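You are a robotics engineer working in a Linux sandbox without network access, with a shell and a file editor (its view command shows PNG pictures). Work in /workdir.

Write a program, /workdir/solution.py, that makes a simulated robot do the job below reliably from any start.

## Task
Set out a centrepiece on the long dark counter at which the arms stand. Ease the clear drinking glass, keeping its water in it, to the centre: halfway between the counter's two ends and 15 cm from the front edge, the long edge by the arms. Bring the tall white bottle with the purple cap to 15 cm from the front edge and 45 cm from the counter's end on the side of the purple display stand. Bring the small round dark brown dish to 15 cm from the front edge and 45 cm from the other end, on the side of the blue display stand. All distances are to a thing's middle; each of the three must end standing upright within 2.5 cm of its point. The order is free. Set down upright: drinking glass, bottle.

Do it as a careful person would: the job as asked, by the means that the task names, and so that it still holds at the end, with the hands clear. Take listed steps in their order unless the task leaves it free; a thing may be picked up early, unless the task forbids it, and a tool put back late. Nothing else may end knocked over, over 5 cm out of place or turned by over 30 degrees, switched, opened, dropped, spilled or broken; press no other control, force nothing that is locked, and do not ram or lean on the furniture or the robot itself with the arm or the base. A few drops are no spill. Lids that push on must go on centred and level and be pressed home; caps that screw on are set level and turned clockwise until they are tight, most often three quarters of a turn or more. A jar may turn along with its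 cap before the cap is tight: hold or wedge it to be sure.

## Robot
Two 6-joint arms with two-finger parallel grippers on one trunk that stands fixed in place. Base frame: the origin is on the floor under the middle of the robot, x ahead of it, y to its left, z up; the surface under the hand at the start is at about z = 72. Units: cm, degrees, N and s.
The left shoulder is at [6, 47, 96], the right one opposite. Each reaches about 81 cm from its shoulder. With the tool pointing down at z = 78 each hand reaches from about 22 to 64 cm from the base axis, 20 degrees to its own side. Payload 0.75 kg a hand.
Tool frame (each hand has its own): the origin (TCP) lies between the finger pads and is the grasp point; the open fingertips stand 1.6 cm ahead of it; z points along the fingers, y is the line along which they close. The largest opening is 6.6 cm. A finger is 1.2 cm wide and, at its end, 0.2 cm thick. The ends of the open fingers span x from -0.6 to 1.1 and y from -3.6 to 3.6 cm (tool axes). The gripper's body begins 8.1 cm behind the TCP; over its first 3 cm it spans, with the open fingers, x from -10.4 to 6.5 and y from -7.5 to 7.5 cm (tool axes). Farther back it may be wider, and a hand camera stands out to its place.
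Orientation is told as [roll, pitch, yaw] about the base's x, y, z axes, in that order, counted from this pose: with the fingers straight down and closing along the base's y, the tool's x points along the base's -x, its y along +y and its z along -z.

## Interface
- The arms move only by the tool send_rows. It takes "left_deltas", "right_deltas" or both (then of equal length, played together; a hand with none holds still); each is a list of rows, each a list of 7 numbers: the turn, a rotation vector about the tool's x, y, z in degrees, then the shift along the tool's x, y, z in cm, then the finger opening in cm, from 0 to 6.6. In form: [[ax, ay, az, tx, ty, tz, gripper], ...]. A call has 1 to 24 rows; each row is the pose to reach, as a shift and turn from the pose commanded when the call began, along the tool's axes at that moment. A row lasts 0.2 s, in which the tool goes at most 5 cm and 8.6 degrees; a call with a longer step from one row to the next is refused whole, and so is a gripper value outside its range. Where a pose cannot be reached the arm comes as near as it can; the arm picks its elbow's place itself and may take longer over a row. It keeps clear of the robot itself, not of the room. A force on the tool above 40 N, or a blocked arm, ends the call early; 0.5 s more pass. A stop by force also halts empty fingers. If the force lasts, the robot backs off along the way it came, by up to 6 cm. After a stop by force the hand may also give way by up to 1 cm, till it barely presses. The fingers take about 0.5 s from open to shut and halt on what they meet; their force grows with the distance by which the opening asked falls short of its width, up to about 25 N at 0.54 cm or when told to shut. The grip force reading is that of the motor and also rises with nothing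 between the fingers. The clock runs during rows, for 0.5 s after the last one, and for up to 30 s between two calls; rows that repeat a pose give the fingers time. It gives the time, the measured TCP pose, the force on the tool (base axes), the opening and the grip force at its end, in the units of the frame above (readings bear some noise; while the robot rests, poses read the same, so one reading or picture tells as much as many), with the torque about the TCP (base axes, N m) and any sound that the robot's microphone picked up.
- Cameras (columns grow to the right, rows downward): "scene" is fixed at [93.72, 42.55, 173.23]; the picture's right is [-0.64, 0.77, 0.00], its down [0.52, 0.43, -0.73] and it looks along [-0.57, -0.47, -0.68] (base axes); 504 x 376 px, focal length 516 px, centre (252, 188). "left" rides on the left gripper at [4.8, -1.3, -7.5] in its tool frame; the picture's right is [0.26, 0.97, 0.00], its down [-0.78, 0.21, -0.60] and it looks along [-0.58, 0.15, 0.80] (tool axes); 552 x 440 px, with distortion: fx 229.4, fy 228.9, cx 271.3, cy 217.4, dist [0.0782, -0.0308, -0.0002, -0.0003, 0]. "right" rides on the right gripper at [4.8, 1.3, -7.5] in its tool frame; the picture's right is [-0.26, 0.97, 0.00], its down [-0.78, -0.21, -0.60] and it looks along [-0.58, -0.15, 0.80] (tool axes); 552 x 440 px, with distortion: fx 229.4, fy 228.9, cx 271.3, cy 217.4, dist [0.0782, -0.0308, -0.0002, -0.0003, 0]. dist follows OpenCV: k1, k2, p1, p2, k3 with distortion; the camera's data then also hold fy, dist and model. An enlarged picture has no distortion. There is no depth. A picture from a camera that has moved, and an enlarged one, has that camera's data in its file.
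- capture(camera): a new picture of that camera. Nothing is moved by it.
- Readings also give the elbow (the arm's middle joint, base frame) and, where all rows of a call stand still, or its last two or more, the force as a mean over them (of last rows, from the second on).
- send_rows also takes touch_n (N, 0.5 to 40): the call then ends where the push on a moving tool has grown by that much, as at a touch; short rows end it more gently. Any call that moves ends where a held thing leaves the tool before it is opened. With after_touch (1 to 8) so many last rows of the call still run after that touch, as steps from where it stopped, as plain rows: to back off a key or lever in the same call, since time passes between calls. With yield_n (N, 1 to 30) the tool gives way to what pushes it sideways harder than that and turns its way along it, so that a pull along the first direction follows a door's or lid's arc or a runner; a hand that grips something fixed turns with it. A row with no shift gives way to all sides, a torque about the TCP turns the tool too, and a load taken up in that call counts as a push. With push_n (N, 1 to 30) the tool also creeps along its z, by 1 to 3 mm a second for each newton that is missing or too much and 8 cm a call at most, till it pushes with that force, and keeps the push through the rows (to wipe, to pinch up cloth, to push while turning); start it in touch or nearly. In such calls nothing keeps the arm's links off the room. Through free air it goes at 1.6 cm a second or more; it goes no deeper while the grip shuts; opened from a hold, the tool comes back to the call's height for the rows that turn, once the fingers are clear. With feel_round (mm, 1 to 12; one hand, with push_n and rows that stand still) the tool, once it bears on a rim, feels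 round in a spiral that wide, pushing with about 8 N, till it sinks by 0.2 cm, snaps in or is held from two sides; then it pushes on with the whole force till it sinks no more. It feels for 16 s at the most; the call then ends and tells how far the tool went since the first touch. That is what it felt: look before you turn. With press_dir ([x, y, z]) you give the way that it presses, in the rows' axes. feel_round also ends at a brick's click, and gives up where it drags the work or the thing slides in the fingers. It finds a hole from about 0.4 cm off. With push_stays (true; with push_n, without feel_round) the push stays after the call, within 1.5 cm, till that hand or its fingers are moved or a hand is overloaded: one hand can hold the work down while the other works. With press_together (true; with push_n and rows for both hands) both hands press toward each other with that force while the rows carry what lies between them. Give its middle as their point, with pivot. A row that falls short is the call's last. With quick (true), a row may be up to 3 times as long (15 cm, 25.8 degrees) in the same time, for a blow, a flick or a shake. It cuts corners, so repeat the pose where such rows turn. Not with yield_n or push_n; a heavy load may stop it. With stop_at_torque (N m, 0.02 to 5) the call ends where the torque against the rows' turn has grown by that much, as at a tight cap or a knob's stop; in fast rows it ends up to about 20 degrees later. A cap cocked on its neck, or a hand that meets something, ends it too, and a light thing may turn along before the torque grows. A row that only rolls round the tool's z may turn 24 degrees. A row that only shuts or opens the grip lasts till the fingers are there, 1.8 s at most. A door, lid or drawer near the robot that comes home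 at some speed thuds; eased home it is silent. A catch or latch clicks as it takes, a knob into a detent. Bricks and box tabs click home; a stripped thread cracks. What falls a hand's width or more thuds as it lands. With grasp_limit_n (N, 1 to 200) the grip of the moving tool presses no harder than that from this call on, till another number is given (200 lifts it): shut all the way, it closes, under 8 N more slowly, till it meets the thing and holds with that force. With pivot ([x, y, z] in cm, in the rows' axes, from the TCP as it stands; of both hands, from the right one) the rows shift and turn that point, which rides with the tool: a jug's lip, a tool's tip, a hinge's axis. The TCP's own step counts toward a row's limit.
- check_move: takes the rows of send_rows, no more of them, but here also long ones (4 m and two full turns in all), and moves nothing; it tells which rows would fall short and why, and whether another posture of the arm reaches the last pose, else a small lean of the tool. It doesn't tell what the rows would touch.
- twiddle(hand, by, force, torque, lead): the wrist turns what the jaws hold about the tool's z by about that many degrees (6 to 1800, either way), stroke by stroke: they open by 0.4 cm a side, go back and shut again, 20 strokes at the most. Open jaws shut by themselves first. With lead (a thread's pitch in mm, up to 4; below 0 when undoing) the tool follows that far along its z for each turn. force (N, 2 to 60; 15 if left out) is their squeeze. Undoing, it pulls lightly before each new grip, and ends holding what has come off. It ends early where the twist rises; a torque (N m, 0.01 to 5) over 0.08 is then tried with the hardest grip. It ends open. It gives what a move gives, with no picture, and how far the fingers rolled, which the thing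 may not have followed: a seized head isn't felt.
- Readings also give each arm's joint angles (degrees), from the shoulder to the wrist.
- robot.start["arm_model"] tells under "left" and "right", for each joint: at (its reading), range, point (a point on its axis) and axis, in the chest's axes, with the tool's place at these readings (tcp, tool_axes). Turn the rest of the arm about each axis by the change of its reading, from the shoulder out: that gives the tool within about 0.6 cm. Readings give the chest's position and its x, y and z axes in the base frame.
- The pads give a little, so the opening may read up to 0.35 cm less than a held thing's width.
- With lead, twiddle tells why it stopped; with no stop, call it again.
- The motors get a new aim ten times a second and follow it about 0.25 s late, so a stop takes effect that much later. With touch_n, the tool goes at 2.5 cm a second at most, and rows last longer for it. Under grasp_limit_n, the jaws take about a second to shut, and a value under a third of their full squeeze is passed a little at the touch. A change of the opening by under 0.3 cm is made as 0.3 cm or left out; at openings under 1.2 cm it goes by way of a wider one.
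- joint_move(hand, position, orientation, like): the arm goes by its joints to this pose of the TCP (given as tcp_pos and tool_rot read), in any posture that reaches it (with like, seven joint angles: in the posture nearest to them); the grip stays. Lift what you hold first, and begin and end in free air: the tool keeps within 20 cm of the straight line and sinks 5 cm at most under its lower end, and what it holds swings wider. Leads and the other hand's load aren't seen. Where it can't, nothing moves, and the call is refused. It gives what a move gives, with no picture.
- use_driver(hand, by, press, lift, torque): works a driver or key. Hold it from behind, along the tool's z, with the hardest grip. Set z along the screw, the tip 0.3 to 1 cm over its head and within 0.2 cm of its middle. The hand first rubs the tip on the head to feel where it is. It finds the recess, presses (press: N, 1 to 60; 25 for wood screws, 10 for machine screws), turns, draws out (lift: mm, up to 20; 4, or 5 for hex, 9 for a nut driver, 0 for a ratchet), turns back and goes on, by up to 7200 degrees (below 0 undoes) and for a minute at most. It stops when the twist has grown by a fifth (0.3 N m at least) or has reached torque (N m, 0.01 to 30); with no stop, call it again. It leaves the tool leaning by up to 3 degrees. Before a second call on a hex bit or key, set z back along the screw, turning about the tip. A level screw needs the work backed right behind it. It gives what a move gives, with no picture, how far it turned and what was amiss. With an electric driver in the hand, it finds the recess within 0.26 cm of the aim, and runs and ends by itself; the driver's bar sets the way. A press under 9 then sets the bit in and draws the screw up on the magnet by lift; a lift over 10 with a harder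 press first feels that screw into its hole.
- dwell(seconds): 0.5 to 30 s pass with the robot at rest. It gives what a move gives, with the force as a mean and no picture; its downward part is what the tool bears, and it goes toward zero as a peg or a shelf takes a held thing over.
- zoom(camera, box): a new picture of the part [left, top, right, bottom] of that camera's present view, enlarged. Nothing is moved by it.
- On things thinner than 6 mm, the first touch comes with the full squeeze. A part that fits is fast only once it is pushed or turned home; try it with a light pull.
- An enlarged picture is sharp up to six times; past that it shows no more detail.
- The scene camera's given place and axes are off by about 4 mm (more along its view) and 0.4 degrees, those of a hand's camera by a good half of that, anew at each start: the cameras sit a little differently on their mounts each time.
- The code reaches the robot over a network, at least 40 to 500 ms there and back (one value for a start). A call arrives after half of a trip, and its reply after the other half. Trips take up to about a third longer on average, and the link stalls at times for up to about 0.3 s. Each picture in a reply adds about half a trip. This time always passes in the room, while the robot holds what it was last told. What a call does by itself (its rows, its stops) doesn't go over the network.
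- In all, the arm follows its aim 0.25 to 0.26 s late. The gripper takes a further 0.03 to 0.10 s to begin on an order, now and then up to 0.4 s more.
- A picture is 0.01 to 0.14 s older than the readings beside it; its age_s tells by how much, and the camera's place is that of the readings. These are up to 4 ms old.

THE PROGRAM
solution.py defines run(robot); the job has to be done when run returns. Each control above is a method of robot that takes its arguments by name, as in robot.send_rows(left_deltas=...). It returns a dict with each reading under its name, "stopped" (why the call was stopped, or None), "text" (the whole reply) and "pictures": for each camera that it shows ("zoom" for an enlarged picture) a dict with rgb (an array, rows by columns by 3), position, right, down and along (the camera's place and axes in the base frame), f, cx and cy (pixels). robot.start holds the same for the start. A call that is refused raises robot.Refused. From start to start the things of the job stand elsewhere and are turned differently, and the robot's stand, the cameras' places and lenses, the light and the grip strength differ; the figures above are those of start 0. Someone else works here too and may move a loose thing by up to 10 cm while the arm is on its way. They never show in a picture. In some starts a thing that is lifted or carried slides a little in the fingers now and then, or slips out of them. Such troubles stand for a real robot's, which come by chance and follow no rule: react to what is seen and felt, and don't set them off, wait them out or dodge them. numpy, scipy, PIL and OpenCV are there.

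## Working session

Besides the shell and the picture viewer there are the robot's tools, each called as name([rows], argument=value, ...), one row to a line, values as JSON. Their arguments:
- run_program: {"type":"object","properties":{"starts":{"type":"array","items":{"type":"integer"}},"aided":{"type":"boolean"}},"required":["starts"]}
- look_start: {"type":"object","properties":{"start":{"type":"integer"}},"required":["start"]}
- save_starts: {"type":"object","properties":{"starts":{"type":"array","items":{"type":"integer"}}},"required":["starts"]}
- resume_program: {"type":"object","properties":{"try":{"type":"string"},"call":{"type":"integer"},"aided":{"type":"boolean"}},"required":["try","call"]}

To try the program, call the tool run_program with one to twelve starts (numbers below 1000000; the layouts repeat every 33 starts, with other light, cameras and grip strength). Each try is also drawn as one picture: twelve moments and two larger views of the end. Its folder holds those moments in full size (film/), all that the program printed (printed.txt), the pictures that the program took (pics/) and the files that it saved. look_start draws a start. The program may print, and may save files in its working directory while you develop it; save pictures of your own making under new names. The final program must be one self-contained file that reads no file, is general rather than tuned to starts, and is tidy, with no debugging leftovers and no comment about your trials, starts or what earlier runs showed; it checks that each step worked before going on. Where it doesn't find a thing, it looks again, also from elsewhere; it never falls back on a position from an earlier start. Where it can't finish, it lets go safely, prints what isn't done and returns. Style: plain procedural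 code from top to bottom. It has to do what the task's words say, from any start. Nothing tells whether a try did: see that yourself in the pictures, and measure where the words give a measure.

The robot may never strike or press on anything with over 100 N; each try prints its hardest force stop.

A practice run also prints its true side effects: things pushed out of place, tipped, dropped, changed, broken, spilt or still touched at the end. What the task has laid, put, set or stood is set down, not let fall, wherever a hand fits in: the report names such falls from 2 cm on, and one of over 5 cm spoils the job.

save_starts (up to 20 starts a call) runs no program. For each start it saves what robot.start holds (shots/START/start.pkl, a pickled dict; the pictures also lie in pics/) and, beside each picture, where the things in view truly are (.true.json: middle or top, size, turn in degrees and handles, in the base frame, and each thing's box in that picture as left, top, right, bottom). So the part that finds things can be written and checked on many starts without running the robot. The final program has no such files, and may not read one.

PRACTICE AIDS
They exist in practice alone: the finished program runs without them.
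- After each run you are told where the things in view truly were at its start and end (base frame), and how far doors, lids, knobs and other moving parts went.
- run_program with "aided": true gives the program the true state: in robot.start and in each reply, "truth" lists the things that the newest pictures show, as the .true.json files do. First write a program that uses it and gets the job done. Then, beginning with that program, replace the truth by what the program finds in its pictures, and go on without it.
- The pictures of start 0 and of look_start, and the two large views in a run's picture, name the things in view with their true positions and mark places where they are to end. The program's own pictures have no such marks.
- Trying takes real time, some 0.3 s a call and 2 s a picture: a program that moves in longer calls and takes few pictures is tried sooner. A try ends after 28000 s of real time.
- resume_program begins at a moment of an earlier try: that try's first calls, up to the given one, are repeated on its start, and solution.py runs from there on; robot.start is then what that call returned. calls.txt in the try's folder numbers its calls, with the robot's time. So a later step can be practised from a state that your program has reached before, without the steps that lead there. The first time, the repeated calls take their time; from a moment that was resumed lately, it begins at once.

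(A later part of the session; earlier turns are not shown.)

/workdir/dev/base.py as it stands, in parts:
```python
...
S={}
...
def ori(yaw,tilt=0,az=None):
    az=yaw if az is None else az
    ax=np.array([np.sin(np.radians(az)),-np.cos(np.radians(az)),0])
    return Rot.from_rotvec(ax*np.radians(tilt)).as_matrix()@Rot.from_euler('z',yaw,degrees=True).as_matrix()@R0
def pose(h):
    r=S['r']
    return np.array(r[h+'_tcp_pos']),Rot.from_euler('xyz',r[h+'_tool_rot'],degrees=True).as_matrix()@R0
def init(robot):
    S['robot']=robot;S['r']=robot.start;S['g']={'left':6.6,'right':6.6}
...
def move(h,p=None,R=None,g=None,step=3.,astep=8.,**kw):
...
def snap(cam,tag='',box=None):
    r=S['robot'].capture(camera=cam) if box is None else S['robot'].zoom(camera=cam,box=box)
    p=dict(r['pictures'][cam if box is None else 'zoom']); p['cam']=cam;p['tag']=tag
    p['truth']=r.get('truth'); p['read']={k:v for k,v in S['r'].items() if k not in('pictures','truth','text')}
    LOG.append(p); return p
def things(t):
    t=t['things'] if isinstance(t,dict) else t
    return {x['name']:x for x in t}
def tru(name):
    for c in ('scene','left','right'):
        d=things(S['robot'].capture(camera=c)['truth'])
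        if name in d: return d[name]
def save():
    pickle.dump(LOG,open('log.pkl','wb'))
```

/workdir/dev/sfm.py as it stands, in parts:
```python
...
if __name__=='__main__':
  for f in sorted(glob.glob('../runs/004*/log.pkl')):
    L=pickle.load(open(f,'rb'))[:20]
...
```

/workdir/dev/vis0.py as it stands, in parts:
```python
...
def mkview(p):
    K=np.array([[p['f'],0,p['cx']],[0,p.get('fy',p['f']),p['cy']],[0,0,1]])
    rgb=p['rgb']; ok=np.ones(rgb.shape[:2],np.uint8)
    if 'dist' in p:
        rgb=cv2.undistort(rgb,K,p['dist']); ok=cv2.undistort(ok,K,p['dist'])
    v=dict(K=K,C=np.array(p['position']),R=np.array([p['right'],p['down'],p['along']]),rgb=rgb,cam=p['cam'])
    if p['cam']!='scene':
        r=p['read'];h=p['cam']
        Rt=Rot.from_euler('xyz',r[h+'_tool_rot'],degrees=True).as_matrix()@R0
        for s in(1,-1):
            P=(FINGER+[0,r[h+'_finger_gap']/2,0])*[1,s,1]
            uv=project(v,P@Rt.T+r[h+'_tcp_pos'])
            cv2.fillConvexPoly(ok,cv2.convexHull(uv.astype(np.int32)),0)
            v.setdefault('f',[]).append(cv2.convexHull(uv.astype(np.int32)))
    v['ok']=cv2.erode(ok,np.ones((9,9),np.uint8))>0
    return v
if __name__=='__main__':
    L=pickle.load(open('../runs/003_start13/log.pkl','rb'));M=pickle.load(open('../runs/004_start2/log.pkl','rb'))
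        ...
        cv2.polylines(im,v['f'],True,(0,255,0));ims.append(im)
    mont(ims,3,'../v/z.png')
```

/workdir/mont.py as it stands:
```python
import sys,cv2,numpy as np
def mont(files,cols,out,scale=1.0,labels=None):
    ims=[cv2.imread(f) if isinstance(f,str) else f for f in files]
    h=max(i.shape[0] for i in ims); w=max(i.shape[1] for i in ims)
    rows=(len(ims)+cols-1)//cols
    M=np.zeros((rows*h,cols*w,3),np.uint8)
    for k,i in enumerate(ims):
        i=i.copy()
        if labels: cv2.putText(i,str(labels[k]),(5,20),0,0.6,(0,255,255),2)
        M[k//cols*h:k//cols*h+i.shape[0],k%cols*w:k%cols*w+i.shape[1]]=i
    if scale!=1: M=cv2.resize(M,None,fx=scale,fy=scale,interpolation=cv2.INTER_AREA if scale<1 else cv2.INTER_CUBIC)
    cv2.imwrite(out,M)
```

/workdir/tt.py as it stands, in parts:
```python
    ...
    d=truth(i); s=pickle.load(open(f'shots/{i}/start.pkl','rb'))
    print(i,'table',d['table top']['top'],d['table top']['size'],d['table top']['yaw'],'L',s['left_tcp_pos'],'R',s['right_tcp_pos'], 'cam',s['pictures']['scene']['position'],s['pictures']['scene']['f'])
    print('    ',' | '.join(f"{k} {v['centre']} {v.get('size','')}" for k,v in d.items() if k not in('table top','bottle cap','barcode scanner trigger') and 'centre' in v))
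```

View /workdir/v/z.png

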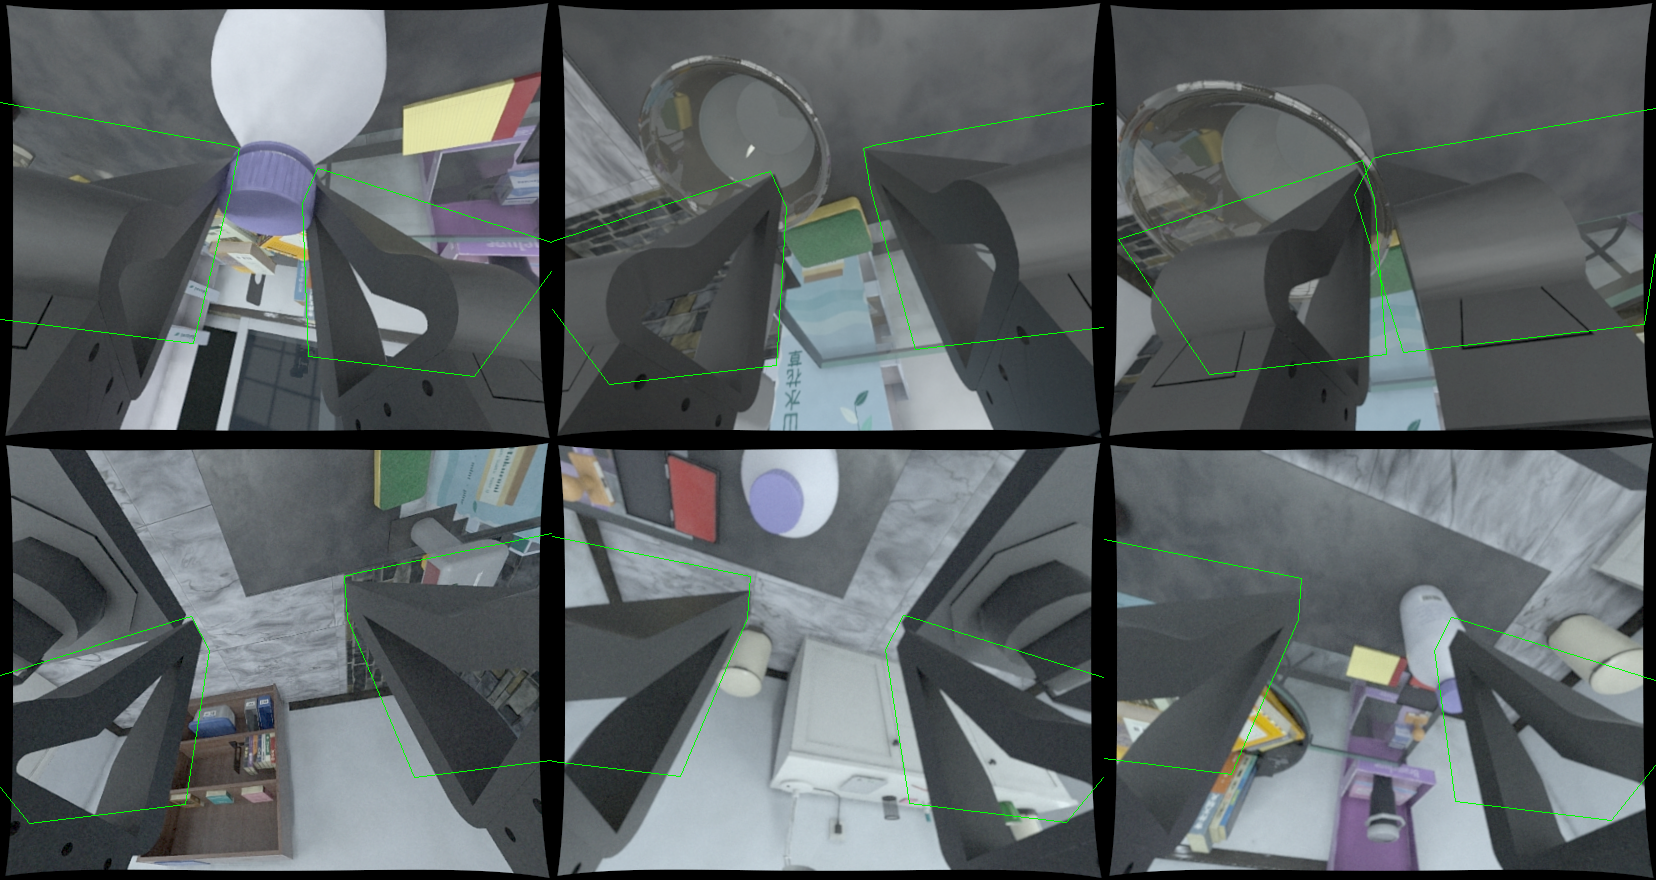

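```bash
cd /workdir/dev; cat > vis.py <<'E'
import pickle,glob,sys,itertools
import numpy as np, cv2
from scipy.spatial.transform import Rotation as Rot
from scipy.optimize import least_squares
sys.path.insert(0,'..')
from mont import mont
R0=np.diag([-1.,1,-1]); TOP=72.
FINGER=np.array([[-0.6,0,1.7],[1.2,0,1.7],[1.2,0.4,1.7],[-1.6,0,-7],[2.0,0,-3],[2.0,9,-3],[-1.6,9,-7]])
def project(v,P):
    q=(np.asarray(P)-v['C'])@v['R'].T@v['K'].T
    return q[...,:2]/np.maximum(q[...,2:],1e-3)
def mkview(p):
    K=np.array([[p['f'],0,p['cx']],[0,p.get('fy',p['f']),p['cy']],[0,0,1]])
    rgb=p['rgb']; ok=np.ones(rgb.shape[:2],np.uint8)
    if 'dist' in p:
        rgb=cv2.undistort(rgb,K,p['dist']); ok=cv2.undistort(ok,K,p['dist'])
    v=dict(K=K,C=np.array(p['position']),R=np.array([p['right'],p['down'],p['along']]),rgb=rgb,cam=p['cam'],tag=p.get('tag'))
    if p['cam']!='scene':
        r=p['read'];h=p['cam']
        Rt=Rot.from_euler('xyz',r[h+'_tool_rot'],degrees=True).as_matrix()@R0
        for s in(1,-1):
            P=(FINGER+[0,r[h+'_finger_gap']/2,0])*[1,s,1]
            uv=project(v,P@Rt.T+r[h+'_tcp_pos'])
            cv2.fillConvexPoly(ok,cv2.convexHull(uv.astype(np.int32)),0)
    v['ok']=cv2.erode(ok,np.ones((9,9),np.uint8),borderValue=0)>0
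    return v
def rays(v,uv):
    d=np.concatenate([uv,np.ones(uv.shape[:-1]+(1,))],-1)@np.linalg.inv(v['K']).T@v['R']
    return d/np.linalg.norm(d,axis=-1,keepdims=True)
def on_plane(v,uv,z=TOP):
    d=rays(v,uv)
    return (v['C']+d*(z-v['C'][2])/np.minimum(d[...,2:],-1e-3))[...,:2]
def edge_points(v):
    g=np.log(v['rgb'].mean(2).astype(np.float32)+12)
    g=cv2.GaussianBlur(g,(0,0),1.0)
    gx,gy=cv2.Sobel(g,cv2.CV_32F,1,0)/8,cv2.Sobel(g,cv2.CV_32F,0,1)/8
    mag=np.hypot(gx,gy)
    r,c=np.nonzero((mag>0.025)&v['ok'])
    uv=np.c_[c,r].astype(float); n=np.c_[gx[r,c],gy[r,c]]/mag[r,c,None]
    at=lambda im,k: map_coordinates(im,(uv+k*n).T[::-1],order=1,mode='nearest')
    a,b,cc=at(mag,-1),at(mag,0),at(mag,1)
    calm=np.max([at(mag,-k) for k in (5,7,9,11)],0)
    keep=(b>a)&(b>=cc)&(calm<0.03)&(calm<0.5*b)&(at(g,-5)<np.log(125))
    uv=uv+n*(0.5*(a-cc)/np.minimum(a-2*b+cc,-1e-9))[:,None]+0.5*0
    return uv[keep],n[keep]
from scipy.ndimage import map_coordinates
OUT=np.array([[-1.,0],[1,0],[0,1],[0,-1]])
def edge_lines(v,expected,slack):
    uv,n=edge_points(v)
    xy=on_plane(v,uv); t=on_plane(v,uv+0.5*n@[[0,1],[-1,0]])-xy
    out=on_plane(v,uv+0.5*n)-xy
    t/=np.linalg.norm(t,axis=1)[:,None]
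    far=np.linalg.norm(xy-v['C'][:2],axis=1)
    res=[]
    for side in range(4):
        pick=(np.abs(t@OUT[side])<0.35)&(((out-t*(out*t).sum(1)[:,None])@OUT[side])>0)&(far<75)
        tol=0.1*(far**2+(v['C'][2]-TOP)**2)/(v['C'][2]-TOP)
        pick&=(xy@OUT.T<expected+slack+tol[:,None]).all(1)&(xy@OUT[side]>expected[side]-slack[side]-tol)
        U,N=uv[pick],n[pick]; lines=[]
        while len(U)>=25 and len(lines)<3:
            near=(np.abs(N@U.T-(N*U).sum(1)[:,None])<2)&(N@N.T>0.95)
            inl=near[near.sum(1).argmax()]
            for _ in range(4):
                m=U[inl].mean(0); nn=np.linalg.svd(U[inl]-m,full_matrices=False)[2][1]
                inl2=(np.abs((U-m)@nn)<1.0)&(np.abs(N@nn)>0.9)
                if inl2.sum()<3: break
                inl=inl2
            if inl.sum()<25: break
            d=nn@[[0,1],[-1,0]]; s=(U[inl]-m)@d
            lines.append(dict(side=side,n=inl.sum(),uv=m+np.outer([-s.std(),s.std()],d),pts=U[inl]))
            rest=np.abs((U-m)@nn)>2.5
            U,N=U[rest],N[rest]
        res.append(lines)
    return res
if __name__=='__main__':
    M=pickle.load(open(sys.argv[1],'rb'))
    ims=[]
    for k in [1,2,3,4,9,11,12,13,14,17,18,20]:
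        v=mkview(M[k]);im=(255*(v['rgb'][:,:,::-1]/255.)**0.6).astype(np.uint8).copy()
        for u in edge_points(v)[0].astype(int): im[u[1],u[0]]=(255,255,255)
        for lines in edge_lines(v,np.array([-24,55,57,67]),np.array([8,8,8,8])):
            for j,l in enumerate(lines):
                for u in l['pts'].astype(int): cv2.circle(im,tuple(u),1,[(0,255,0),(0,255,255),(0,0,255)][j])
        ims.append(im)
    mont(ims,4,'../v/z.png',scale=0.9)
E
time python3 vis.py ../runs/004_start0/log.pkl
```

```text
real	0m0.932s
user	0m1.144s
sys	0m0.128s
```

View /workdir/v/z.png

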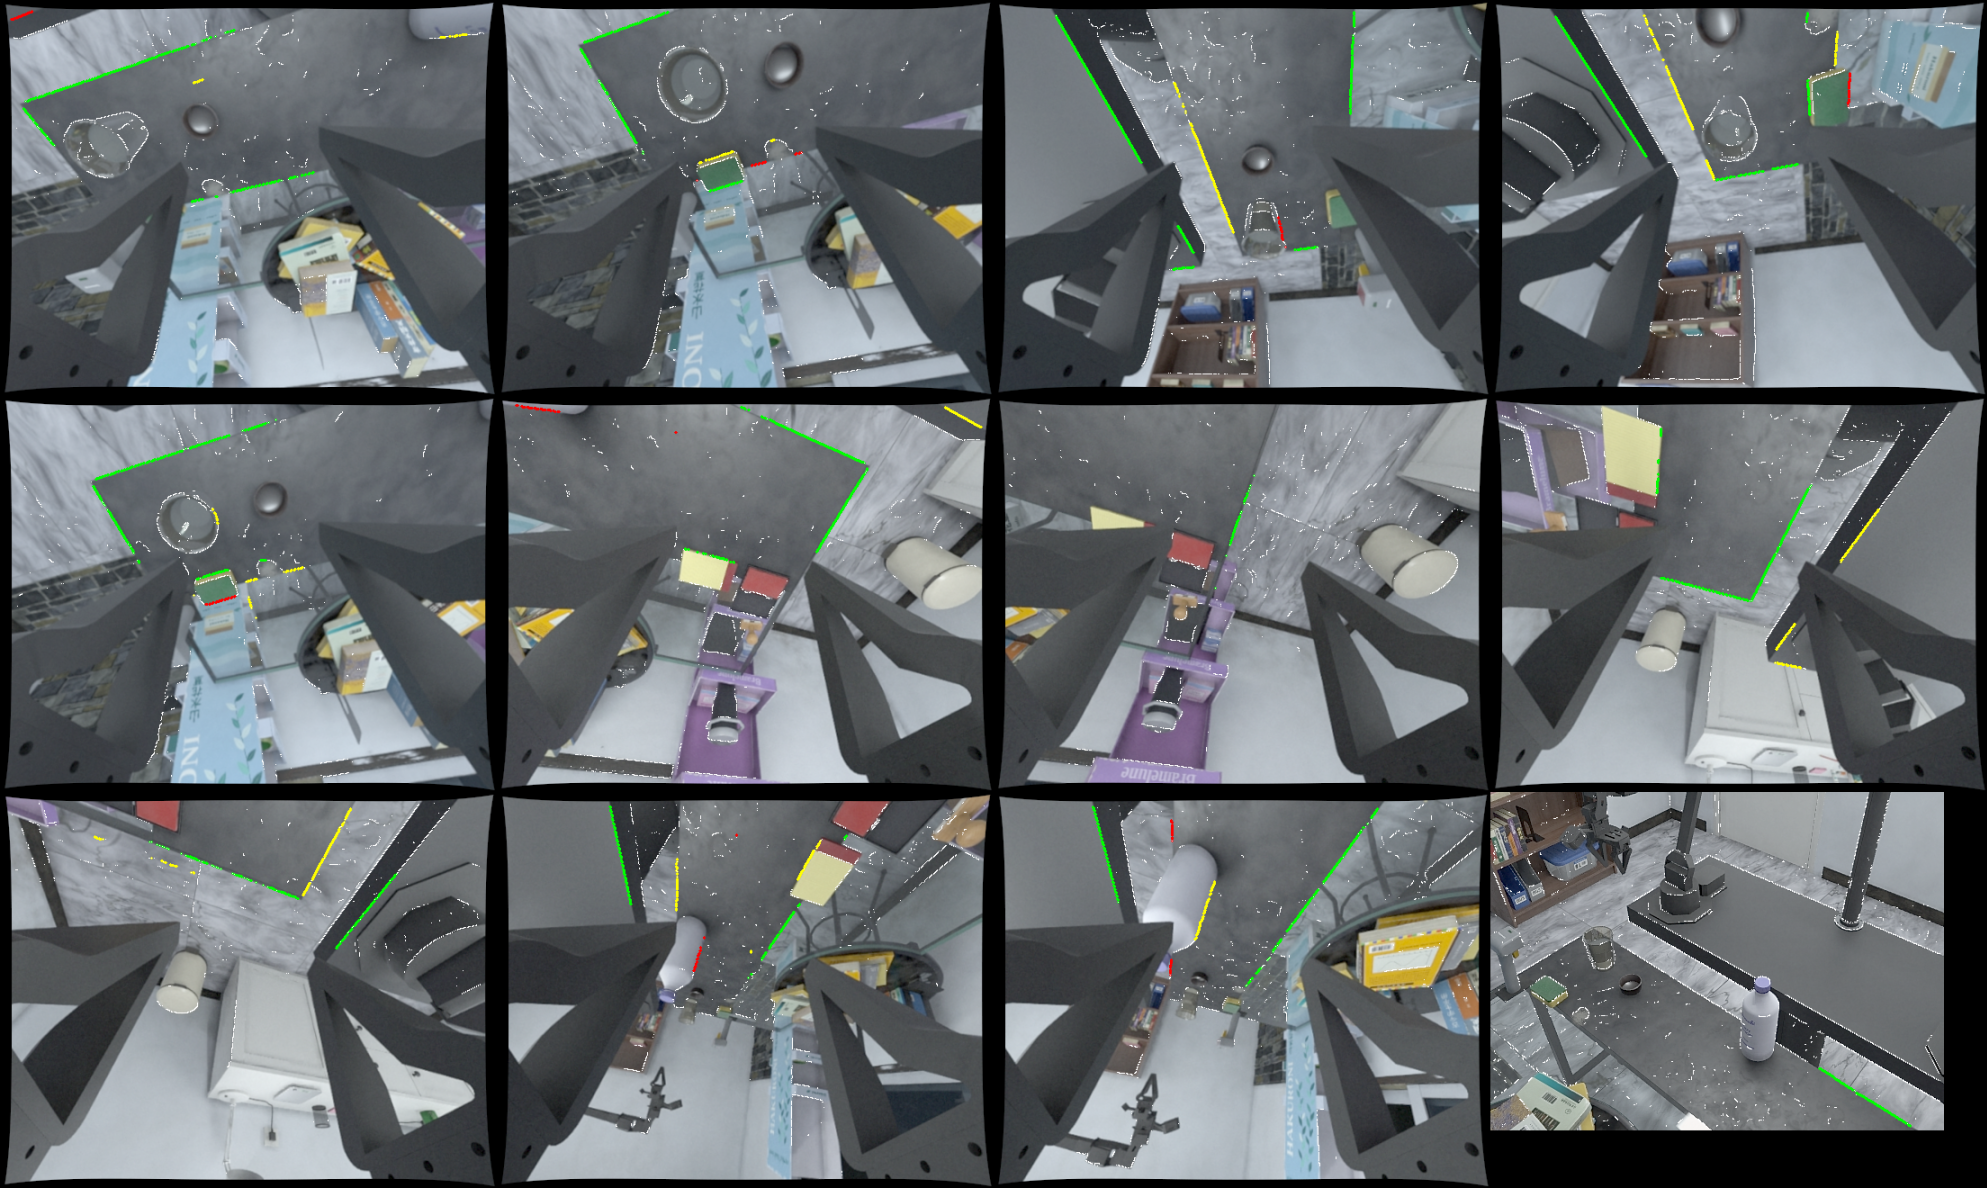

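```bash
cd /workdir/dev; python3 - <<'E'
s=open('vis.py').read()
s=s[:s.index("if __name__")]
s=s.replace("""    calm=np.max([at(mag,-k) for k in (5,7,9,11)],0)
    keep=(b>a)&(b>=cc)&(calm<0.03)&(calm<0.5*b)&(at(g,-5)<np.log(125))
""","""    inner=np.array([at(g,-k) for k in (4,6,8,10,12)])
    mid=project(v,np.array([[x,v['C'][1]+y,TOP] for x in range(30,50,2) for y in range(-40,40,2)])).astype(int)
    mid=mid[(mid>=0).all(1)&(mid<g.shape[::-1]).all(1)]
    mid=mid[v['ok'][mid[:,1],mid[:,0]]]
    tone=np.median(g[mid[:,1],mid[:,0]]) if len(mid) else 4.2
    keep=(b>a)&(b>=cc)&(np.ptp(inner,axis=0)<np.minimum(0.2,3*b))&(np.abs(inner.mean(0)-tone)<0.5)&(at(g,4)>inner.max(0)+0.1)
""")
open('vis.py','w').write(s)
E
cat > adj.py <<'E'
from vis import *
SH={'left':np.array([6,47,96.]),'right':np.array([6,-47,96.])}
def arm_turn(v,e):
    az=np.arctan2(*(v['W']-SH[v['cam']])[1::-1])
    return Rot.from_euler('z',az).apply(e)
def adjust(V,sv=0.7,sp=0.4):
    exp=np.array([-24,55,60,64.]);slack=np.array([7,7,12,12.])
    Ls=[dict(l,k=k) for k,v in enumerate(V) for ls in edge_lines(v,exp,slack) for l in ls]
    k=np.array([l['k'] for l in Ls]);side=np.array([l['side'] for l in Ls]);cnt=np.array([l['n'] for l in Ls])
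    D=np.array([rays(V[l['k']],l['uv']) for l in Ls]); C=np.array([v['C'] for v in V])
    arm=np.array([v['cam']=='right' for v in V]).astype(int)
    Az=Rot.from_euler('z',[np.arctan2(*(v['W']-SH[v['cam']])[1::-1]) for v in V])
    def miss(x):
        own=x[11:].reshape(-1,6)
        E=Rot.from_rotvec(Az.apply(x[5:11].reshape(2,3)[arm])+own[:,:3],degrees=True).as_matrix()
        out=Rot.from_euler('z',x[4],degrees=True).apply(np.c_[OUT,np.zeros(4)])[side]
        P=out*x[side,None]+[0,0,TOP]
        n=np.cross(P-(C+own[:,3:])[k],np.cross(out,[0,0,1]));n/=np.linalg.norm(n,axis=1)[:,None]
        return np.einsum('li,lij,lpj->lp',n,E[k],D)*229
    w=np.sqrt(cnt/(cnt+100))
    def res(x,sc):
        m=miss(x); r2=(m**2).sum(1,keepdims=True)+1e-9
        m=m*np.sqrt(np.log1p(r2/sc**2)/r2)*w[:,None]*4
        return np.r_[m.ravel(),x[4]/3,x[5:11]/2.5,(x[11:].reshape(-1,6)/np.repeat([sv,sp],3)).ravel(),(x[:4]-exp)/30]
    x=np.zeros(11+6*len(V)); x[:4]=exp
    for s in range(4):
        o=[on_plane(V[l['k']],l['uv']).mean(0)@OUT[s] for l in Ls if l['side']==s]
        if o: x[s]=np.median(np.repeat(o,cnt[side==s]))
    for sc in (12,5,2,1):
        f=least_squares(res,x,args=(sc,),max_nfev=30); x=f.x
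    sd=np.sqrt(np.diag(np.linalg.inv(f.jac.T@f.jac)))
    return x,sd,Ls,miss(x)
def load(f):
    M=pickle.load(open(f,'rb')); V=[]
    for p in M:
        v=mkview(p); v['truth']=p.get('truth')
        if p['cam']!='scene':
            r=p['read'];h=p['cam'];Rt=Rot.from_euler('xyz',r[h+'_tool_rot'],degrees=True).as_matrix()@R0
            v['W']=r[h+'_tcp_pos']-20*Rt[:,2]
        V.append(v)
    return V
if __name__=='__main__':
  np.set_printoptions(precision=2,suppress=True,linewidth=200)
  for f in sorted(glob.glob('../runs/004*/log.pkl')):
    V=load(f)[:20]
    t=V[0]['truth']; t=[x for x in (t['things'] if isinstance(t,dict) else t) if x['name']=='table top'][0]['top']
    xf=round(t[0]-35.7); tr=np.array([-xf,xf+31,t[1]+62,62-t[1]])
    for sel in ('0123456789','13489','139','134'):
        W=[v for v in V if v['tag'] in sel]
        x,sd,Ls,m=adjust(W)
        print(f[8:18],sel,'err',x[:4]-tr,'yaw',x[4].round(2),'sd',sd[:5],'e',x[5:11],'inl',(np.abs(m).max(1)<1).sum(),len(m))
E
time python3 adj.py
```

```text
004_start0 0123456789 err [-0.12 -0.93  1.15 -0.32] yaw -0.43 sd [0.26 0.29 0.42 0.45 0.38] e [-0.5   0.19  3.51  3.43  1.4  -0.43] inl 43 85
004_start0 13489 err [-0.3  -0.67  0.86  0.04] yaw 0.34 sd [0.37 0.42 0.75 0.63 0.52] e [-0.61  0.34  4.29  3.21  0.58  0.28] inl 24 48
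004_start0 139 err [-0.54 -0.45  2.28 -0.02] yaw 0.03 sd [0.43 0.54 1.29 0.74 0.61] e [ 1.41  0.05  3.95  2.85  0.5  -0.07] inl 14 30
004_start0 134 err [-0.89 -0.16  3.77  0.21] yaw 0.55 sd [0.41 0.48 1.49 0.92 0.64] e [2.47 0.35 4.16 2.64 0.39 0.37] inl 14 29
004_start2 0123456789 err [ 0.02 -0.86  1.07  0.09] yaw -0.25 sd [0.24 0.33 0.51 0.44 0.3 ] e [-0.76 -0.13  4.09  1.66  0.25  0.52] inl 47 70
004_start2 13489 err [-0.02 -0.77  0.68  0.03] yaw -0.09 sd [0.36 0.48 0.81 0.64 0.42] e [-1.13 -0.05  4.3   1.7  -0.05  0.7 ] inl 24 36
004_start2 139 err [-0.04 -0.73  1.66  0.33] yaw -0.1 sd [0.39 0.53 1.1  0.76 0.47] e [-0.42 -0.21  4.33  1.41 -0.09  0.72] inl 16 25
004_start2 134 err [-0.16 -0.56  1.22  0.5 ] yaw -0.04 sd [0.44 0.6  1.24 0.91 0.58] e [-0.28 -0.58  4.41  1.16  0.19  0.77] inl 15 24
004_start5 0123456789 err [-0.49 -0.38  1.12  0.14] yaw -0.32 sd [0.35 0.33 0.78 0.47 0.5 ] e [ 2.5   0.09 -0.58  2.88 -0.79 -0.42] inl 35 71
004_start5 13489 err [-0.4  -0.42  0.39  0.5 ] yaw -0.03 sd [0.4  0.39 0.96 0.66 0.62] e [ 2.    0.13 -0.19  2.71 -0.84 -0.17] inl 22 43
004_start5 139 err [-0.35 -0.42  0.57  0.98] yaw -0.24 sd [0.47 0.44 1.2  0.81 0.74] e [ 2.03  0.12 -0.37  2.26 -0.62 -0.37] inl 15 30
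004_start5 134 err [-0.38 -0.37 -0.11  1.19] yaw 0.35 sd [0.46 0.43 1.16 0.93 0.7 ] e [ 1.8   0.09  0.22  2.25 -0.61  0.35] inl 15 29
real	0m6.500s
user	0m11.266s
sys	0m0.232s
```

```bash
cd /workdir/dev; cat > e3.py <<'E'
def move2(T,step=4.5):
    D={}
    for h,(p,R) in T.items():
        p0,Rm=pose(h); D[h]=np.r_[Rot.from_matrix(Rm.T@R).as_rotvec(degrees=True),Rm.T@(np.array(p)-p0)]
    n=int(max(max(np.ceil(np.linalg.norm(d[:3])/8.2),np.ceil(np.linalg.norm(d[3:])/step),1) for d in D.values()))
    S['r']=S['robot'].send_rows(**{h+'_deltas':[[float(x) for x in d*k/n]+[6.6] for k in range(1,n+1)] for h,d in D.items()})
    if S['r']['stopped']: print(S['r']['stopped'])
def run(robot):
    init(robot)
    move2({h:([*pose(h)[0][:2],max(102,pose(h)[0][2])],pose(h)[1]) for h in SH})
    for tag,(p,yaw,tilt) in dict(a=((32,30,107),0,0),b=((38,25,108),-90,25),c=((34,35,108),0,28),d=((38,24,106),90,0),e=((38,42,108),90,0),f=((30,32,107),45,0),g=((30,47,110),0,0)).items():
        move2({h:(np.array(p)*[1,s,1],ori(yaw*s,tilt)) for h,s in (('left',1),('right',-1))})
        for h in SH: snap(h,tag)
    snap('scene','s')
    for name,h,z,off in (('bottle cap','left',96.5,0),('drinking glass','right',83.3,4.3),('small dish','right',75.5,3.1)):
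        t=tru(name) or things(robot.start['truth'])[name]
        c=np.array(t['centre']); az=np.degrees(np.arctan2(*(c-SH[h])[1::-1]))
        d=np.linalg.norm((c-SH[h])[:2])
        R=ori(az,15 if d<50 else 35)
        q=c+R[:,1]*off; q[2]=z
        a=q-R[:,2]*13
        move(h,[a[0],a[1],max(a[2],102)],R,step=4.5)
        move(h,a,R); snap(h,name+' far')
        if name!='small dish':
            move(h,q-R[:,2]*5,R); snap(h,name+' near')
        move(h,[*pose(h)[0][:2],103],step=4.5)
        if h=='left': move(h,[30,47,110],ori(0),step=4.5)
    save()
E
cat base.py e3.py > ../solution.py
```

```text
(no output)
```

run_program(starts=[34,36,37,39,40,41,42,44,47,49,50,51], aided=true)

```text
start 34: the program ran to its end; ended at 45 s after 43 calls; force stops 0; side effects: none; picture: runs/005_start34/film.png
truly, at the start (base frame, cm): drinking glass middle [54.3, -33.1, 78.2], turned -77.0 degrees; table top top [59.7, -10.0, 72.0], turned -90.0 degrees; lotion bottle middle [50.5, 17.1, 84.4], turned -11.0 degrees; small dish middle [32.7, -21.2, 73.6], turned 87.0 degrees; bottle cap middle [50.5, 17.1, 96.3], turned -11.0 degrees; sponge middle [53.0, -57.0, 73.6]; barcode scanner trigger middle [54.1, -67.5, 84.5], turned to -0.0 degrees (shut 0.0, open 12.0); barcode scanner middle [57.5, -67.5, 81.6], turned -90.0 degrees; back half of the hundred years paperback middle [79.9, -21.3, 75.3], turned to -0.0 degrees (shut 0.0, open 178.0); back half of the business basics paperback middle [81.7, -21.5, 77.7], turned to -0.0 degrees (shut 0.0, open 178.0); hundred years paperback middle [79.9, -21.3, 74.0], turned -120.0 degrees; business basics paperback middle [81.8, -21.6, 76.5], turned -80.0 degrees
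truly, at the end (base frame, cm): drinking glass middle [54.3, -33.1, 78.2], turned -77.0 degrees; table top top [59.7, -10.0, 72.0], turned -90.0 degrees; lotion bottle middle [50.5, 17.1, 84.4], turned -11.0 degrees; small dish middle [32.7, -21.2, 73.6], turned 87.0 degrees; bottle cap middle [50.5, 17.1, 96.3], turned -11.0 degrees
truly, parts that move: barcode scanner trigger turns from 0 (shut) to 12 (open) degrees: -0 at the start, -0 to -0 on the way, -0 at the end; back half of the hundred years paperback turns from 0 (shut) to 178 (open) degrees: -0 at the start, -0 to -0 on the way, -0 at the end; back half of the business basics paperback turns from 0 (shut) to 178 (open) degrees: -0 at the start, -0 to -0 on the way, -0 at the end; ink pad lid turns from 0 (shut) to 178 (open) degrees: 178 at the start, 178 to 178 on the way, 178 at the end; back half of the highland journeys paperback turns from 0 (shut) to 178 (open) degrees: -0 at the start, -0 to -0 on the way, -0 at the end; back half of the world letters paperback turns from 0 (shut) to 178 (open) degrees: -0 at the start, -0 to -0 on the way, -0 at the end; front half of the school diaries paperback turns from 0 (shut) to 178 (open) degrees: -0 at the start, -0 to -0 on the way, -0 at the end; back half of the writing handbook hardback turns from 0 (shut) to 178 (open) degrees: -0 at the start, -0 to -0 on the way, -0 at the end

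start 36: the program ran to its end; ended at 38 s after 43 calls; force stops 0; side effects: none; picture: runs/005_start36/film.png
truly, at the start (base frame, cm): drinking glass middle [33.9, -39.7, 78.2], turned -106.0 degrees; table top top [59.7, 0.0, 72.0], turned -90.0 degrees; lotion bottle middle [32.1, 32.9, 84.4], turned 157.0 degrees; small dish middle [29.6, -18.9, 73.6], turned -134.0 degrees; bottle cap middle [32.1, 32.9, 96.3], turned 157.0 degrees; sponge middle [53.0, -47.0, 73.6]; slip pad middle [54.8, 40.0, 72.4], turned 2.0 degrees
truly, at the end (base frame, cm): drinking glass middle [33.9, -39.7, 78.2], turned -106.0 degrees; table top top [59.7, 0.0, 72.0], turned -90.0 degrees; lotion bottle middle [32.1, 32.9, 84.4], turned 157.0 degrees; small dish middle [29.6, -18.9, 73.6], turned -134.0 degrees; bottle cap middle [32.1, 32.9, 96.3], turned 157.0 degrees; ink pad middle [53.4, 54.0, 72.7], turned -90.0 degrees
truly, parts that move: barcode scanner trigger turns from 0 (shut) to 12 (open) degrees: -0 at the start, -0 to -0 on the way, -0 at the end; ink pad lid turns from 0 (shut) to 178 (open) degrees: 178 at the start, 178 to 178 on the way, 178 at the end

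start 37: the program ran to its end; ended at 49 s after 43 calls; force stops 0; side effects: none; picture: runs/005_start37/film.png
truly, at the start (base frame, cm): drinking glass middle [40.5, -61.7, 78.2], turned -87.0 degrees; table top top [59.8, -10.0, 72.0], turned -90.0 degrees; lotion bottle middle [29.5, 16.9, 84.4], turned -39.0 degrees; small dish middle [35.3, -24.6, 73.6], turned -122.0 degrees; bottle cap middle [29.5, 16.9, 96.3], turned -39.0 degrees; sponge middle [53.0, -57.0, 73.6]; slip pad middle [54.8, 30.0, 72.4], turned 2.0 degrees; barcode scanner middle [57.5, -67.5, 81.6], turned -90.0 degrees
truly, at the end (base frame, cm): drinking glass middle [40.5, -61.7, 78.2], turned -87.0 degrees; table top top [59.8, -10.0, 72.0], turned -90.0 degrees; lotion bottle middle [29.5, 16.9, 84.4], turned -39.0 degrees; small dish middle [35.3, -24.6, 73.6], turned -122.0 degrees; bottle cap middle [29.5, 16.9, 96.3], turned -39.0 degrees; ink pad middle [53.4, 44.0, 72.7], turned -90.0 degrees
truly, parts that move: barcode scanner trigger turns from 0 (shut) to 12 (open) degrees: -0 at the start, -0 to -0 on the way, -0 at the end; ink pad lid turns from 0 (shut) to 178 (open) degrees: 178 at the start, 178 to 178 on the way, 178 at the end

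start 39: the program ran to its end; ended at 43 s after 43 calls; force stops 0; side effects: none; picture: runs/005_start39/film.png
truly, at the start (base frame, cm): drinking glass middle [46.8, -32.5, 78.2], turned -54.0 degrees; table top top [59.7, -5.0, 72.0], turned -90.0 degrees; lotion bottle middle [34.2, 13.7, 84.4], turned -26.0 degrees; small dish middle [36.3, -18.5, 73.6], turned 11.0 degrees; bottle cap middle [34.2, 13.7, 96.3], turned -26.0 degrees; sponge middle [53.0, -52.0, 73.6]; barcode scanner middle [57.5, -62.5, 81.6], turned -90.0 degrees
truly, at the end (base frame, cm): drinking glass middle [46.8, -32.5, 78.2], turned -54.0 degrees; table top top [59.7, -5.0, 72.0], turned -90.0 degrees; lotion bottle middle [34.2, 13.7, 84.4], turned -26.0 degrees; small dish middle [36.3, -18.5, 73.6], turned 11.0 degrees; bottle cap middle [34.2, 13.7, 96.3], turned -26.0 degrees
truly, parts that move: barcode scanner trigger turns from 0 (shut) to 12 (open) degrees: -0 at the start, -0 to -0 on the way, -0 at the end; ink pad lid turns from 0 (shut) to 178 (open) degrees: 178 at the start, 178 to 178 on the way, 178 at the end; back half of the hundred years paperback turns from 0 (shut) to 178 (open) degrees: -0 at the start, -0 to -0 on the way, -0 at the end; back half of the business basics paperback turns from 0 (shut) to 178 (open) degrees: -0 at the start, -0 to -0 on the way, -0 at the end; front half of the school diaries paperback turns from 0 (shut) to 178 (open) degrees: -0 at the start, -0 to -0 on the way, -0 at the end

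start 40: the program ran to its end; ended at 34 s after 43 calls; force stops 0; side effects: none; picture: runs/005_start40/film.png
truly, at the start (base frame, cm): drinking glass middle [40.8, -48.3, 78.2], turned 167.0 degrees; table top top [64.7, 0.0, 72.0], turned -90.0 degrees; lotion bottle middle [51.3, 24.2, 84.4], turned -169.0 degrees; small dish middle [36.0, -34.3, 73.6], turned 63.0 degrees; bottle cap middle [51.3, 24.2, 96.3], turned -169.0 degrees
truly, at the end (base frame, cm): drinking glass middle [40.8, -48.3, 78.2], turned 167.0 degrees; table top top [64.7, 0.0, 72.0], turned -90.0 degrees; lotion bottle middle [51.3, 24.2, 84.4], turned -169.0 degrees; small dish middle [36.0, -34.3, 73.6], turned 63.0 degrees; bottle cap middle [51.3, 24.2, 96.3], turned -169.0 degrees; barcode scanner trigger middle [59.1, -57.5, 84.5], turned to -0.0 degrees (shut 0.0, open 12.0); sponge middle [58.0, -47.0, 73.6]; barcode scanner middle [62.5, -57.5, 81.6], turned -90.0 degrees
truly, parts that move: barcode scanner trigger turns from 0 (shut) to 12 (open) degrees: -0 at the start, -0 to -0 on the way, -0 at the end; ink pad lid turns from 0 (shut) to 178 (open) degrees: 178 at the start, 178 to 178 on the way, 178 at the end; back half of the highland journeys paperback turns from 0 (shut) to 178 (open) degrees: -0 at the start, -0 to -0 on the way, -0 at the end

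start 41: the program ran to its end; ended at 35 s after 43 calls; force stops 0; side effects: none; picture: runs/005_start41/film.png
truly, at the start (base frame, cm): drinking glass middle [33.1, -61.0, 78.2], turned -175.0 degrees; table top top [54.8, -5.0, 72.0], turned -90.0 degrees; lotion bottle middle [23.9, 15.9, 84.4], turned -114.0 degrees; small dish middle [31.8, -35.0, 73.6], turned 35.0 degrees; bottle cap middle [23.9, 15.9, 96.3], turned -114.0 degrees; barcode scanner trigger middle [49.1, -62.5, 84.5], turned to -0.0 degrees (shut 0.0, open 12.0); barcode scanner middle [52.5, -62.5, 81.6], turned -90.0 degrees; sponge middle [48.0, -52.0, 73.6]; back half of the highland journeys paperback middle [74.7, 6.2, 78.7], turned to -0.0 degrees (shut 0.0, open 178.0); highland journeys paperback middle [74.7, 6.2, 77.2], turned -137.0 degrees; slip pad middle [49.8, 35.0, 72.4], turned 2.0 degrees
truly, at the end (base frame, cm): drinking glass middle [33.1, -61.0, 78.2], turned -175.0 degrees; table top top [54.8, -5.0, 72.0], turned -90.0 degrees; lotion bottle middle [23.9, 15.9, 84.4], turned -114.0 degrees; small dish middle [31.8, -35.0, 73.6], turned 35.0 degrees; bottle cap middle [23.9, 15.9, 96.3], turned -114.0 degrees; sponge middle [48.0, -52.0, 73.6]; barcode scanner trigger middle [49.1, -62.5, 84.5], turned to -0.0 degrees (shut 0.0, open 12.0); barcode scanner middle [52.5, -62.5, 81.6], turned -90.0 degrees; slip pad middle [49.8, 35.0, 72.4], turned 2.0 degrees
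truly, parts that move: barcode scanner trigger turns from 0 (shut) to 12 (open) degrees: -0 at the start, -0 to -0 on the way, -0 at the end; back half of the highland journeys paperback turns from 0 (shut) to 178 (open) degrees: -0 at the start, -0 to -0 on the way, -0 at the end; ink pad lid turns from 0 (shut) to 178 (open) degrees: 178 at the start, 178 to 178 on the way, 178 at the end

start 42: the program ran to its end; ended at 39 s after 43 calls; force stops 0; side effects: none; picture: runs/005_start42/film.png
truly, at the start (base frame, cm): drinking glass middle [42.3, -41.6, 78.2], turned 16.0 degrees; table top top [54.7, -10.0, 72.0], turned -90.0 degrees; lotion bottle middle [23.6, 18.5, 84.4], turned 62.0 degrees; small dish middle [23.7, -40.0, 73.6], turned -19.0 degrees; bottle cap middle [23.6, 18.5, 96.3], turned 62.0 degrees; barcode scanner middle [52.5, -67.5, 81.6], turned -90.0 degrees; sponge middle [48.0, -57.0, 73.6]
truly, at the end (base frame, cm): drinking glass middle [42.3, -41.6, 78.2], turned 16.0 degrees; table top top [54.7, -10.0, 72.0], turned -90.0 degrees; lotion bottle middle [23.6, 18.5, 84.4], turned 62.0 degrees; small dish middle [23.7, -40.0, 73.6], turned -19.0 degrees; bottle cap middle [23.6, 18.5, 96.3], turned 62.0 degrees; ink pad middle [48.4, 44.0, 72.7], turned -90.0 degrees; sponge middle [48.0, -57.0, 73.6]
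truly, parts that move: ink pad lid turns from 0 (shut) to 178 (open) degrees: 178 at the start, 178 to 178 on the way, 178 at the end; barcode scanner trigger turns from 0 (shut) to 12 (open) degrees: -0 at the start, -0 to -0 on the way, -0 at the end; back half of the hundred years paperback turns from 0 (shut) to 178 (open) degrees: -0 at the start, -0 to -0 on the way, -0 at the end; back half of the business basics paperback turns from 0 (shut) to 178 (open) degrees: -0 at the start, -0 to -0 on the way, -0 at the end; front half of the school diaries paperback turns from 0 (shut) to 178 (open) degrees: -0 at the start, -0 to -0 on the way, -0 at the end

start 44: the program ran to its end; ended at 37 s after 43 calls; force stops 0; side effects: none; picture: runs/005_start44/film.png
truly, at the start (base frame, cm): drinking glass middle [49.5, -35.6, 78.2], turned 91.0 degrees; table top top [64.7, -10.0, 72.0], turned -90.0 degrees; lotion bottle middle [38.7, 9.0, 84.4], turned 71.0 degrees; small dish middle [38.2, -39.5, 73.6], turned 112.0 degrees; bottle cap middle [38.7, 9.0, 96.3], turned 71.0 degrees
truly, at the end (base frame, cm): drinking glass middle [49.5, -35.6, 78.2], turned 91.0 degrees; lotion bottle middle [38.7, 9.0, 84.4], turned 71.0 degrees; small dish middle [38.2, -39.5, 73.6], turned 112.0 degrees; bottle cap middle [38.7, 9.0, 96.3], turned 71.0 degrees; sponge middle [58.0, -57.0, 73.6]; barcode scanner trigger middle [59.1, -67.5, 84.5], turned to -0.0 degrees (shut 0.0, open 12.0); barcode scanner middle [62.5, -67.5, 81.6], turned -90.0 degrees
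truly, parts that move: ink pad lid turns from 0 (shut) to 178 (open) degrees: 178 at the start, 178 to 178 on the way, 178 at the end; barcode scanner trigger turns from 0 (shut) to 12 (open) degrees: -0 at the start, -0 to -0 on the way, -0 at the end; back half of the hundred years paperback turns from 0 (shut) to 178 (open) degrees: -0 at the start, -0 to -0 on the way, -0 at the end; back half of the business basics paperback turns from 0 (shut) to 178 (open) degrees: -0 at the start, -0 to -0 on the way, -0 at the end

start 47: the program ran to its end; ended at 42 s after 43 calls; force stops 0; side effects: none; picture: runs/005_start47/film.png
truly, at the start (base frame, cm): drinking glass middle [62.8, -41.9, 78.2], turned -83.0 degrees; table top top [59.8, -10.0, 72.0], turned -90.0 degrees; lotion bottle middle [51.7, 10.4, 84.4], turned 150.0 degrees; small dish middle [50.8, -26.3, 73.6], turned 64.0 degrees; bottle cap middle [51.7, 10.4, 96.3], turned 150.0 degrees; sponge middle [53.0, -57.0, 73.6]; barcode scanner trigger middle [54.1, -67.5, 84.5], turned to -0.0 degrees (shut 0.0, open 12.0); barcode scanner middle [57.5, -67.5, 81.6], turned -90.0 degrees
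truly, at the end (base frame, cm): drinking glass middle [62.8, -41.9, 78.2], turned -83.0 degrees; table top top [59.8, -10.0, 72.0], turned -90.0 degrees; lotion bottle middle [51.7, 10.4, 84.4], turned 150.0 degrees; small dish middle [50.8, -26.3, 73.6], turned 64.0 degrees; bottle cap middle [51.7, 10.4, 96.3], turned 150.0 degrees; back half of the hundred years paperback middle [79.9, -21.3, 75.3], turned to -0.0 degrees (shut 0.0, open 178.0); back half of the business basics paperback middle [81.7, -21.5, 77.7], turned to -0.0 degrees (shut 0.0, open 178.0); sponge middle [53.0, -57.0, 73.6]; hundred years paperback middle [79.9, -21.3, 74.0], turned -120.0 degrees; business basics paperback middle [81.8, -21.6, 76.5], turned -80.0 degrees
truly, parts that move: barcode scanner trigger turns from 0 (shut) to 12 (open) degrees: -0 at the start, -0 to -0 on the way, -0 at the end; ink pad lid turns from 0 (shut) to 178 (open) degrees: 178 at the start, 178 to 178 on the way, 178 at the end; back half of the highland journeys paperback turns from 0 (shut) to 178 (open) degrees: -0 at the start, -0 to -0 on the way, -0 at the end; back half of the world letters paperback turns from 0 (shut) to 178 (open) degrees: -0 at the start, -0 to -0 on the way, -0 at the end; front half of the home almanac paperback turns from 0 (shut) to 178 (open) degrees: -0 at the start, -0 to -0 on the way, -0 at the end; front half of the old prose paperback turns from 0 (shut) to 178 (open) degrees: -0 at the start, -0 to -0 on the way, -0 at the end; back half of the business basics paperback turns from 0 (shut) to 178 (open) degrees: -0 at the start, -0 to -0 on the way, -0 at the end; back half of the hundred years paperback turns from 0 (shut) to 178 (open) degrees: -0 at the start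, -0 to -0 on the way, -0 at the end

start 49: the program ran to its end; ended at 38 s after 43 calls; force stops 0; side effects: none; picture: runs/005_start49/film.png
truly, at the start (base frame, cm): drinking glass middle [51.8, -23.2, 78.2], turned -114.0 degrees; table top top [59.8, 0.0, 72.0], turned -90.0 degrees; lotion bottle middle [41.0, 35.2, 84.4], turned -102.0 degrees; small dish middle [31.3, -17.1, 73.6], turned -60.0 degrees; bottle cap middle [41.0, 35.2, 96.3], turned -102.0 degrees; sponge middle [53.0, -47.0, 73.6]
truly, at the end (base frame, cm): drinking glass middle [51.8, -23.2, 78.2], turned -114.0 degrees; table top top [59.8, 0.0, 72.0], turned -90.0 degrees; lotion bottle middle [41.0, 35.2, 84.4], turned -102.0 degrees; small dish middle [31.3, -17.1, 73.6], turned -60.0 degrees; bottle cap middle [41.0, 35.2, 96.3], turned -102.0 degrees; ink pad middle [53.4, 54.0, 72.7], turned -90.0 degrees
truly, parts that move: barcode scanner trigger turns from 0 (shut) to 12 (open) degrees: -0 at the start, -0 to -0 on the way, -0 at the end; ink pad lid turns from 0 (shut) to 178 (open) degrees: 178 at the start, 178 to 178 on the way, 178 at the end; back half of the hundred years paperback turns from 0 (shut) to 178 (open) degrees: -0 at the start, -0 to -0 on the way, -0 at the end; back half of the business basics paperback turns from 0 (shut) to 178 (open) degrees: -0 at the start, -0 to -0 on the way, -0 at the end; front half of the school diaries paperback turns from 0 (shut) to 178 (open) degrees: -0 at the start, -0 to -0 on the way, -0 at the end

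start 50: the program ran to its end; ended at 35 s after 43 calls; force stops 0; side effects: none; picture: runs/005_start50/film.png
truly, at the start (base frame, cm): drinking glass middle [42.2, -43.1, 78.2], turned 95.0 degrees; table top top [59.8, 0.0, 72.0], turned -90.0 degrees; lotion bottle middle [49.9, 25.7, 84.4], turned -18.0 degrees; small dish middle [33.0, -11.1, 73.6], turned -51.0 degrees; bottle cap middle [49.9, 25.7, 96.3], turned -18.0 degrees; sponge middle [53.0, -47.0, 73.6]; barcode scanner trigger middle [54.1, -57.5, 84.5], turned to -0.0 degrees (shut 0.0, open 12.0)
truly, at the end (base frame, cm): drinking glass middle [42.2, -43.1, 78.2], turned 95.0 degrees; table top top [59.8, 0.0, 72.0], turned -90.0 degrees; lotion bottle middle [49.9, 25.7, 84.4], turned -18.0 degrees; small dish middle [33.0, -11.1, 73.6], turned -51.0 degrees; bottle cap middle [49.9, 25.7, 96.3], turned -18.0 degrees; ink pad middle [53.4, 54.0, 72.7], turned -90.0 degrees; slip pad middle [54.8, 40.0, 72.4], turned 2.0 degrees
truly, parts that move: barcode scanner trigger turns from 0 (shut) to 12 (open) degrees: -0 at the start, -0 to -0 on the way, -0 at the end; ink pad lid turns from 0 (shut) to 178 (open) degrees: 178 at the start, 178 to 178 on the way, 178 at the end; back half of the highland journeys paperback turns from 0 (shut) to 178 (open) degrees: -0 at the start, -0 to -0 on the way, -0 at the end; back half of the world letters paperback turns from 0 (shut) to 178 (open) degrees: -0 at the start, -0 to -0 on the way, -0 at the end

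start 51: the program ran to its end; ended at 41 s after 43 calls; force stops 0; side effects: none; picture: runs/005_start51/film.png
truly, at the start (base frame, cm): drinking glass middle [37.1, -22.1, 78.2], turned -173.0 degrees; table top top [59.7, 0.0, 72.0], turned -90.0 degrees; lotion bottle middle [28.7, 27.4, 84.4], turned 78.0 degrees; small dish middle [30.0, -10.0, 73.6], turned -97.0 degrees; bottle cap middle [28.7, 27.4, 96.3], turned 78.0 degrees; sponge middle [53.0, -47.0, 73.6]
truly, at the end (base frame, cm): drinking glass middle [37.1, -22.1, 78.2], turned -173.0 degrees; table top top [59.7, 0.0, 72.0], turned -90.0 degrees; lotion bottle middle [28.7, 27.4, 84.4], turned 78.0 degrees; small dish middle [30.0, -10.0, 73.6], turned -97.0 degrees; bottle cap middle [28.7, 27.4, 96.3], turned 78.0 degrees; ink pad middle [53.4, 54.0, 72.7], turned -90.0 degrees
truly, parts that move: barcode scanner trigger turns from 0 (shut) to 12 (open) degrees: -0 at the start, -0 to -0 on the way, -0 at the end; ink pad lid turns from 0 (shut) to 178 (open) degrees: 178 at the start, 178 to 178 on the way, 178 at the end
```

```bash
cd /workdir/dev; cat ../runs/005*/printed.txt; cat > ev1.py <<'E'
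from adj import *
np.set_printoptions(precision=2,suppress=True,linewidth=200)
def things(t):
    return {x['name']:x for x in (t['things'] if isinstance(t,dict) else t)}
if __name__=='__main__':
  A={}
  for f in sorted(glob.glob('../runs/005*/log.pkl')):
    V=load(f)[:14]
    t=things(V[0]['truth'])['table top']['top']
    xf=round(t[0]-35.7); tr=np.array([-xf,xf+30,t[1]+62,62-t[1]])
    for sel in ('abcdefg','abdeg','bdefg'):
        W=[v for v in V if v['tag'] in sel]
        x,sd,Ls,m=adjust(W)
        A.setdefault(sel,[]).append(np.r_[x[:4]-tr,x[4]])
        if len(sel)==7: print(f[8:19],'err',x[:4]-tr,'yaw',x[4].round(2),'sd',sd[:5],'e',x[5:11],'inl',(np.abs(m).max(1)<1).sum(),len(m))
  for s in A: print(s,np.mean(A[s],0),np.std(A[s],0),np.abs(A[s]).max(0))
E
python3 ev1.py
```

```text
005_start34 err [-0.33  0.31  0.58  1.13] yaw 0.5 sd [0.31 0.37 0.67 0.57 0.46] e [-0.16  2.1   4.21  1.85 -1.43 -3.5 ] inl 31 57Traceback (most recent call last):
  File "/workdir/dev/ev1.py", line 9, in <module>
    t=things(V[0]['truth'])['table top']['top']
      ~~~~~~~~~~~~~~~~~~~~~^^^^^^^^^^^^^
KeyError: 'table top'
```

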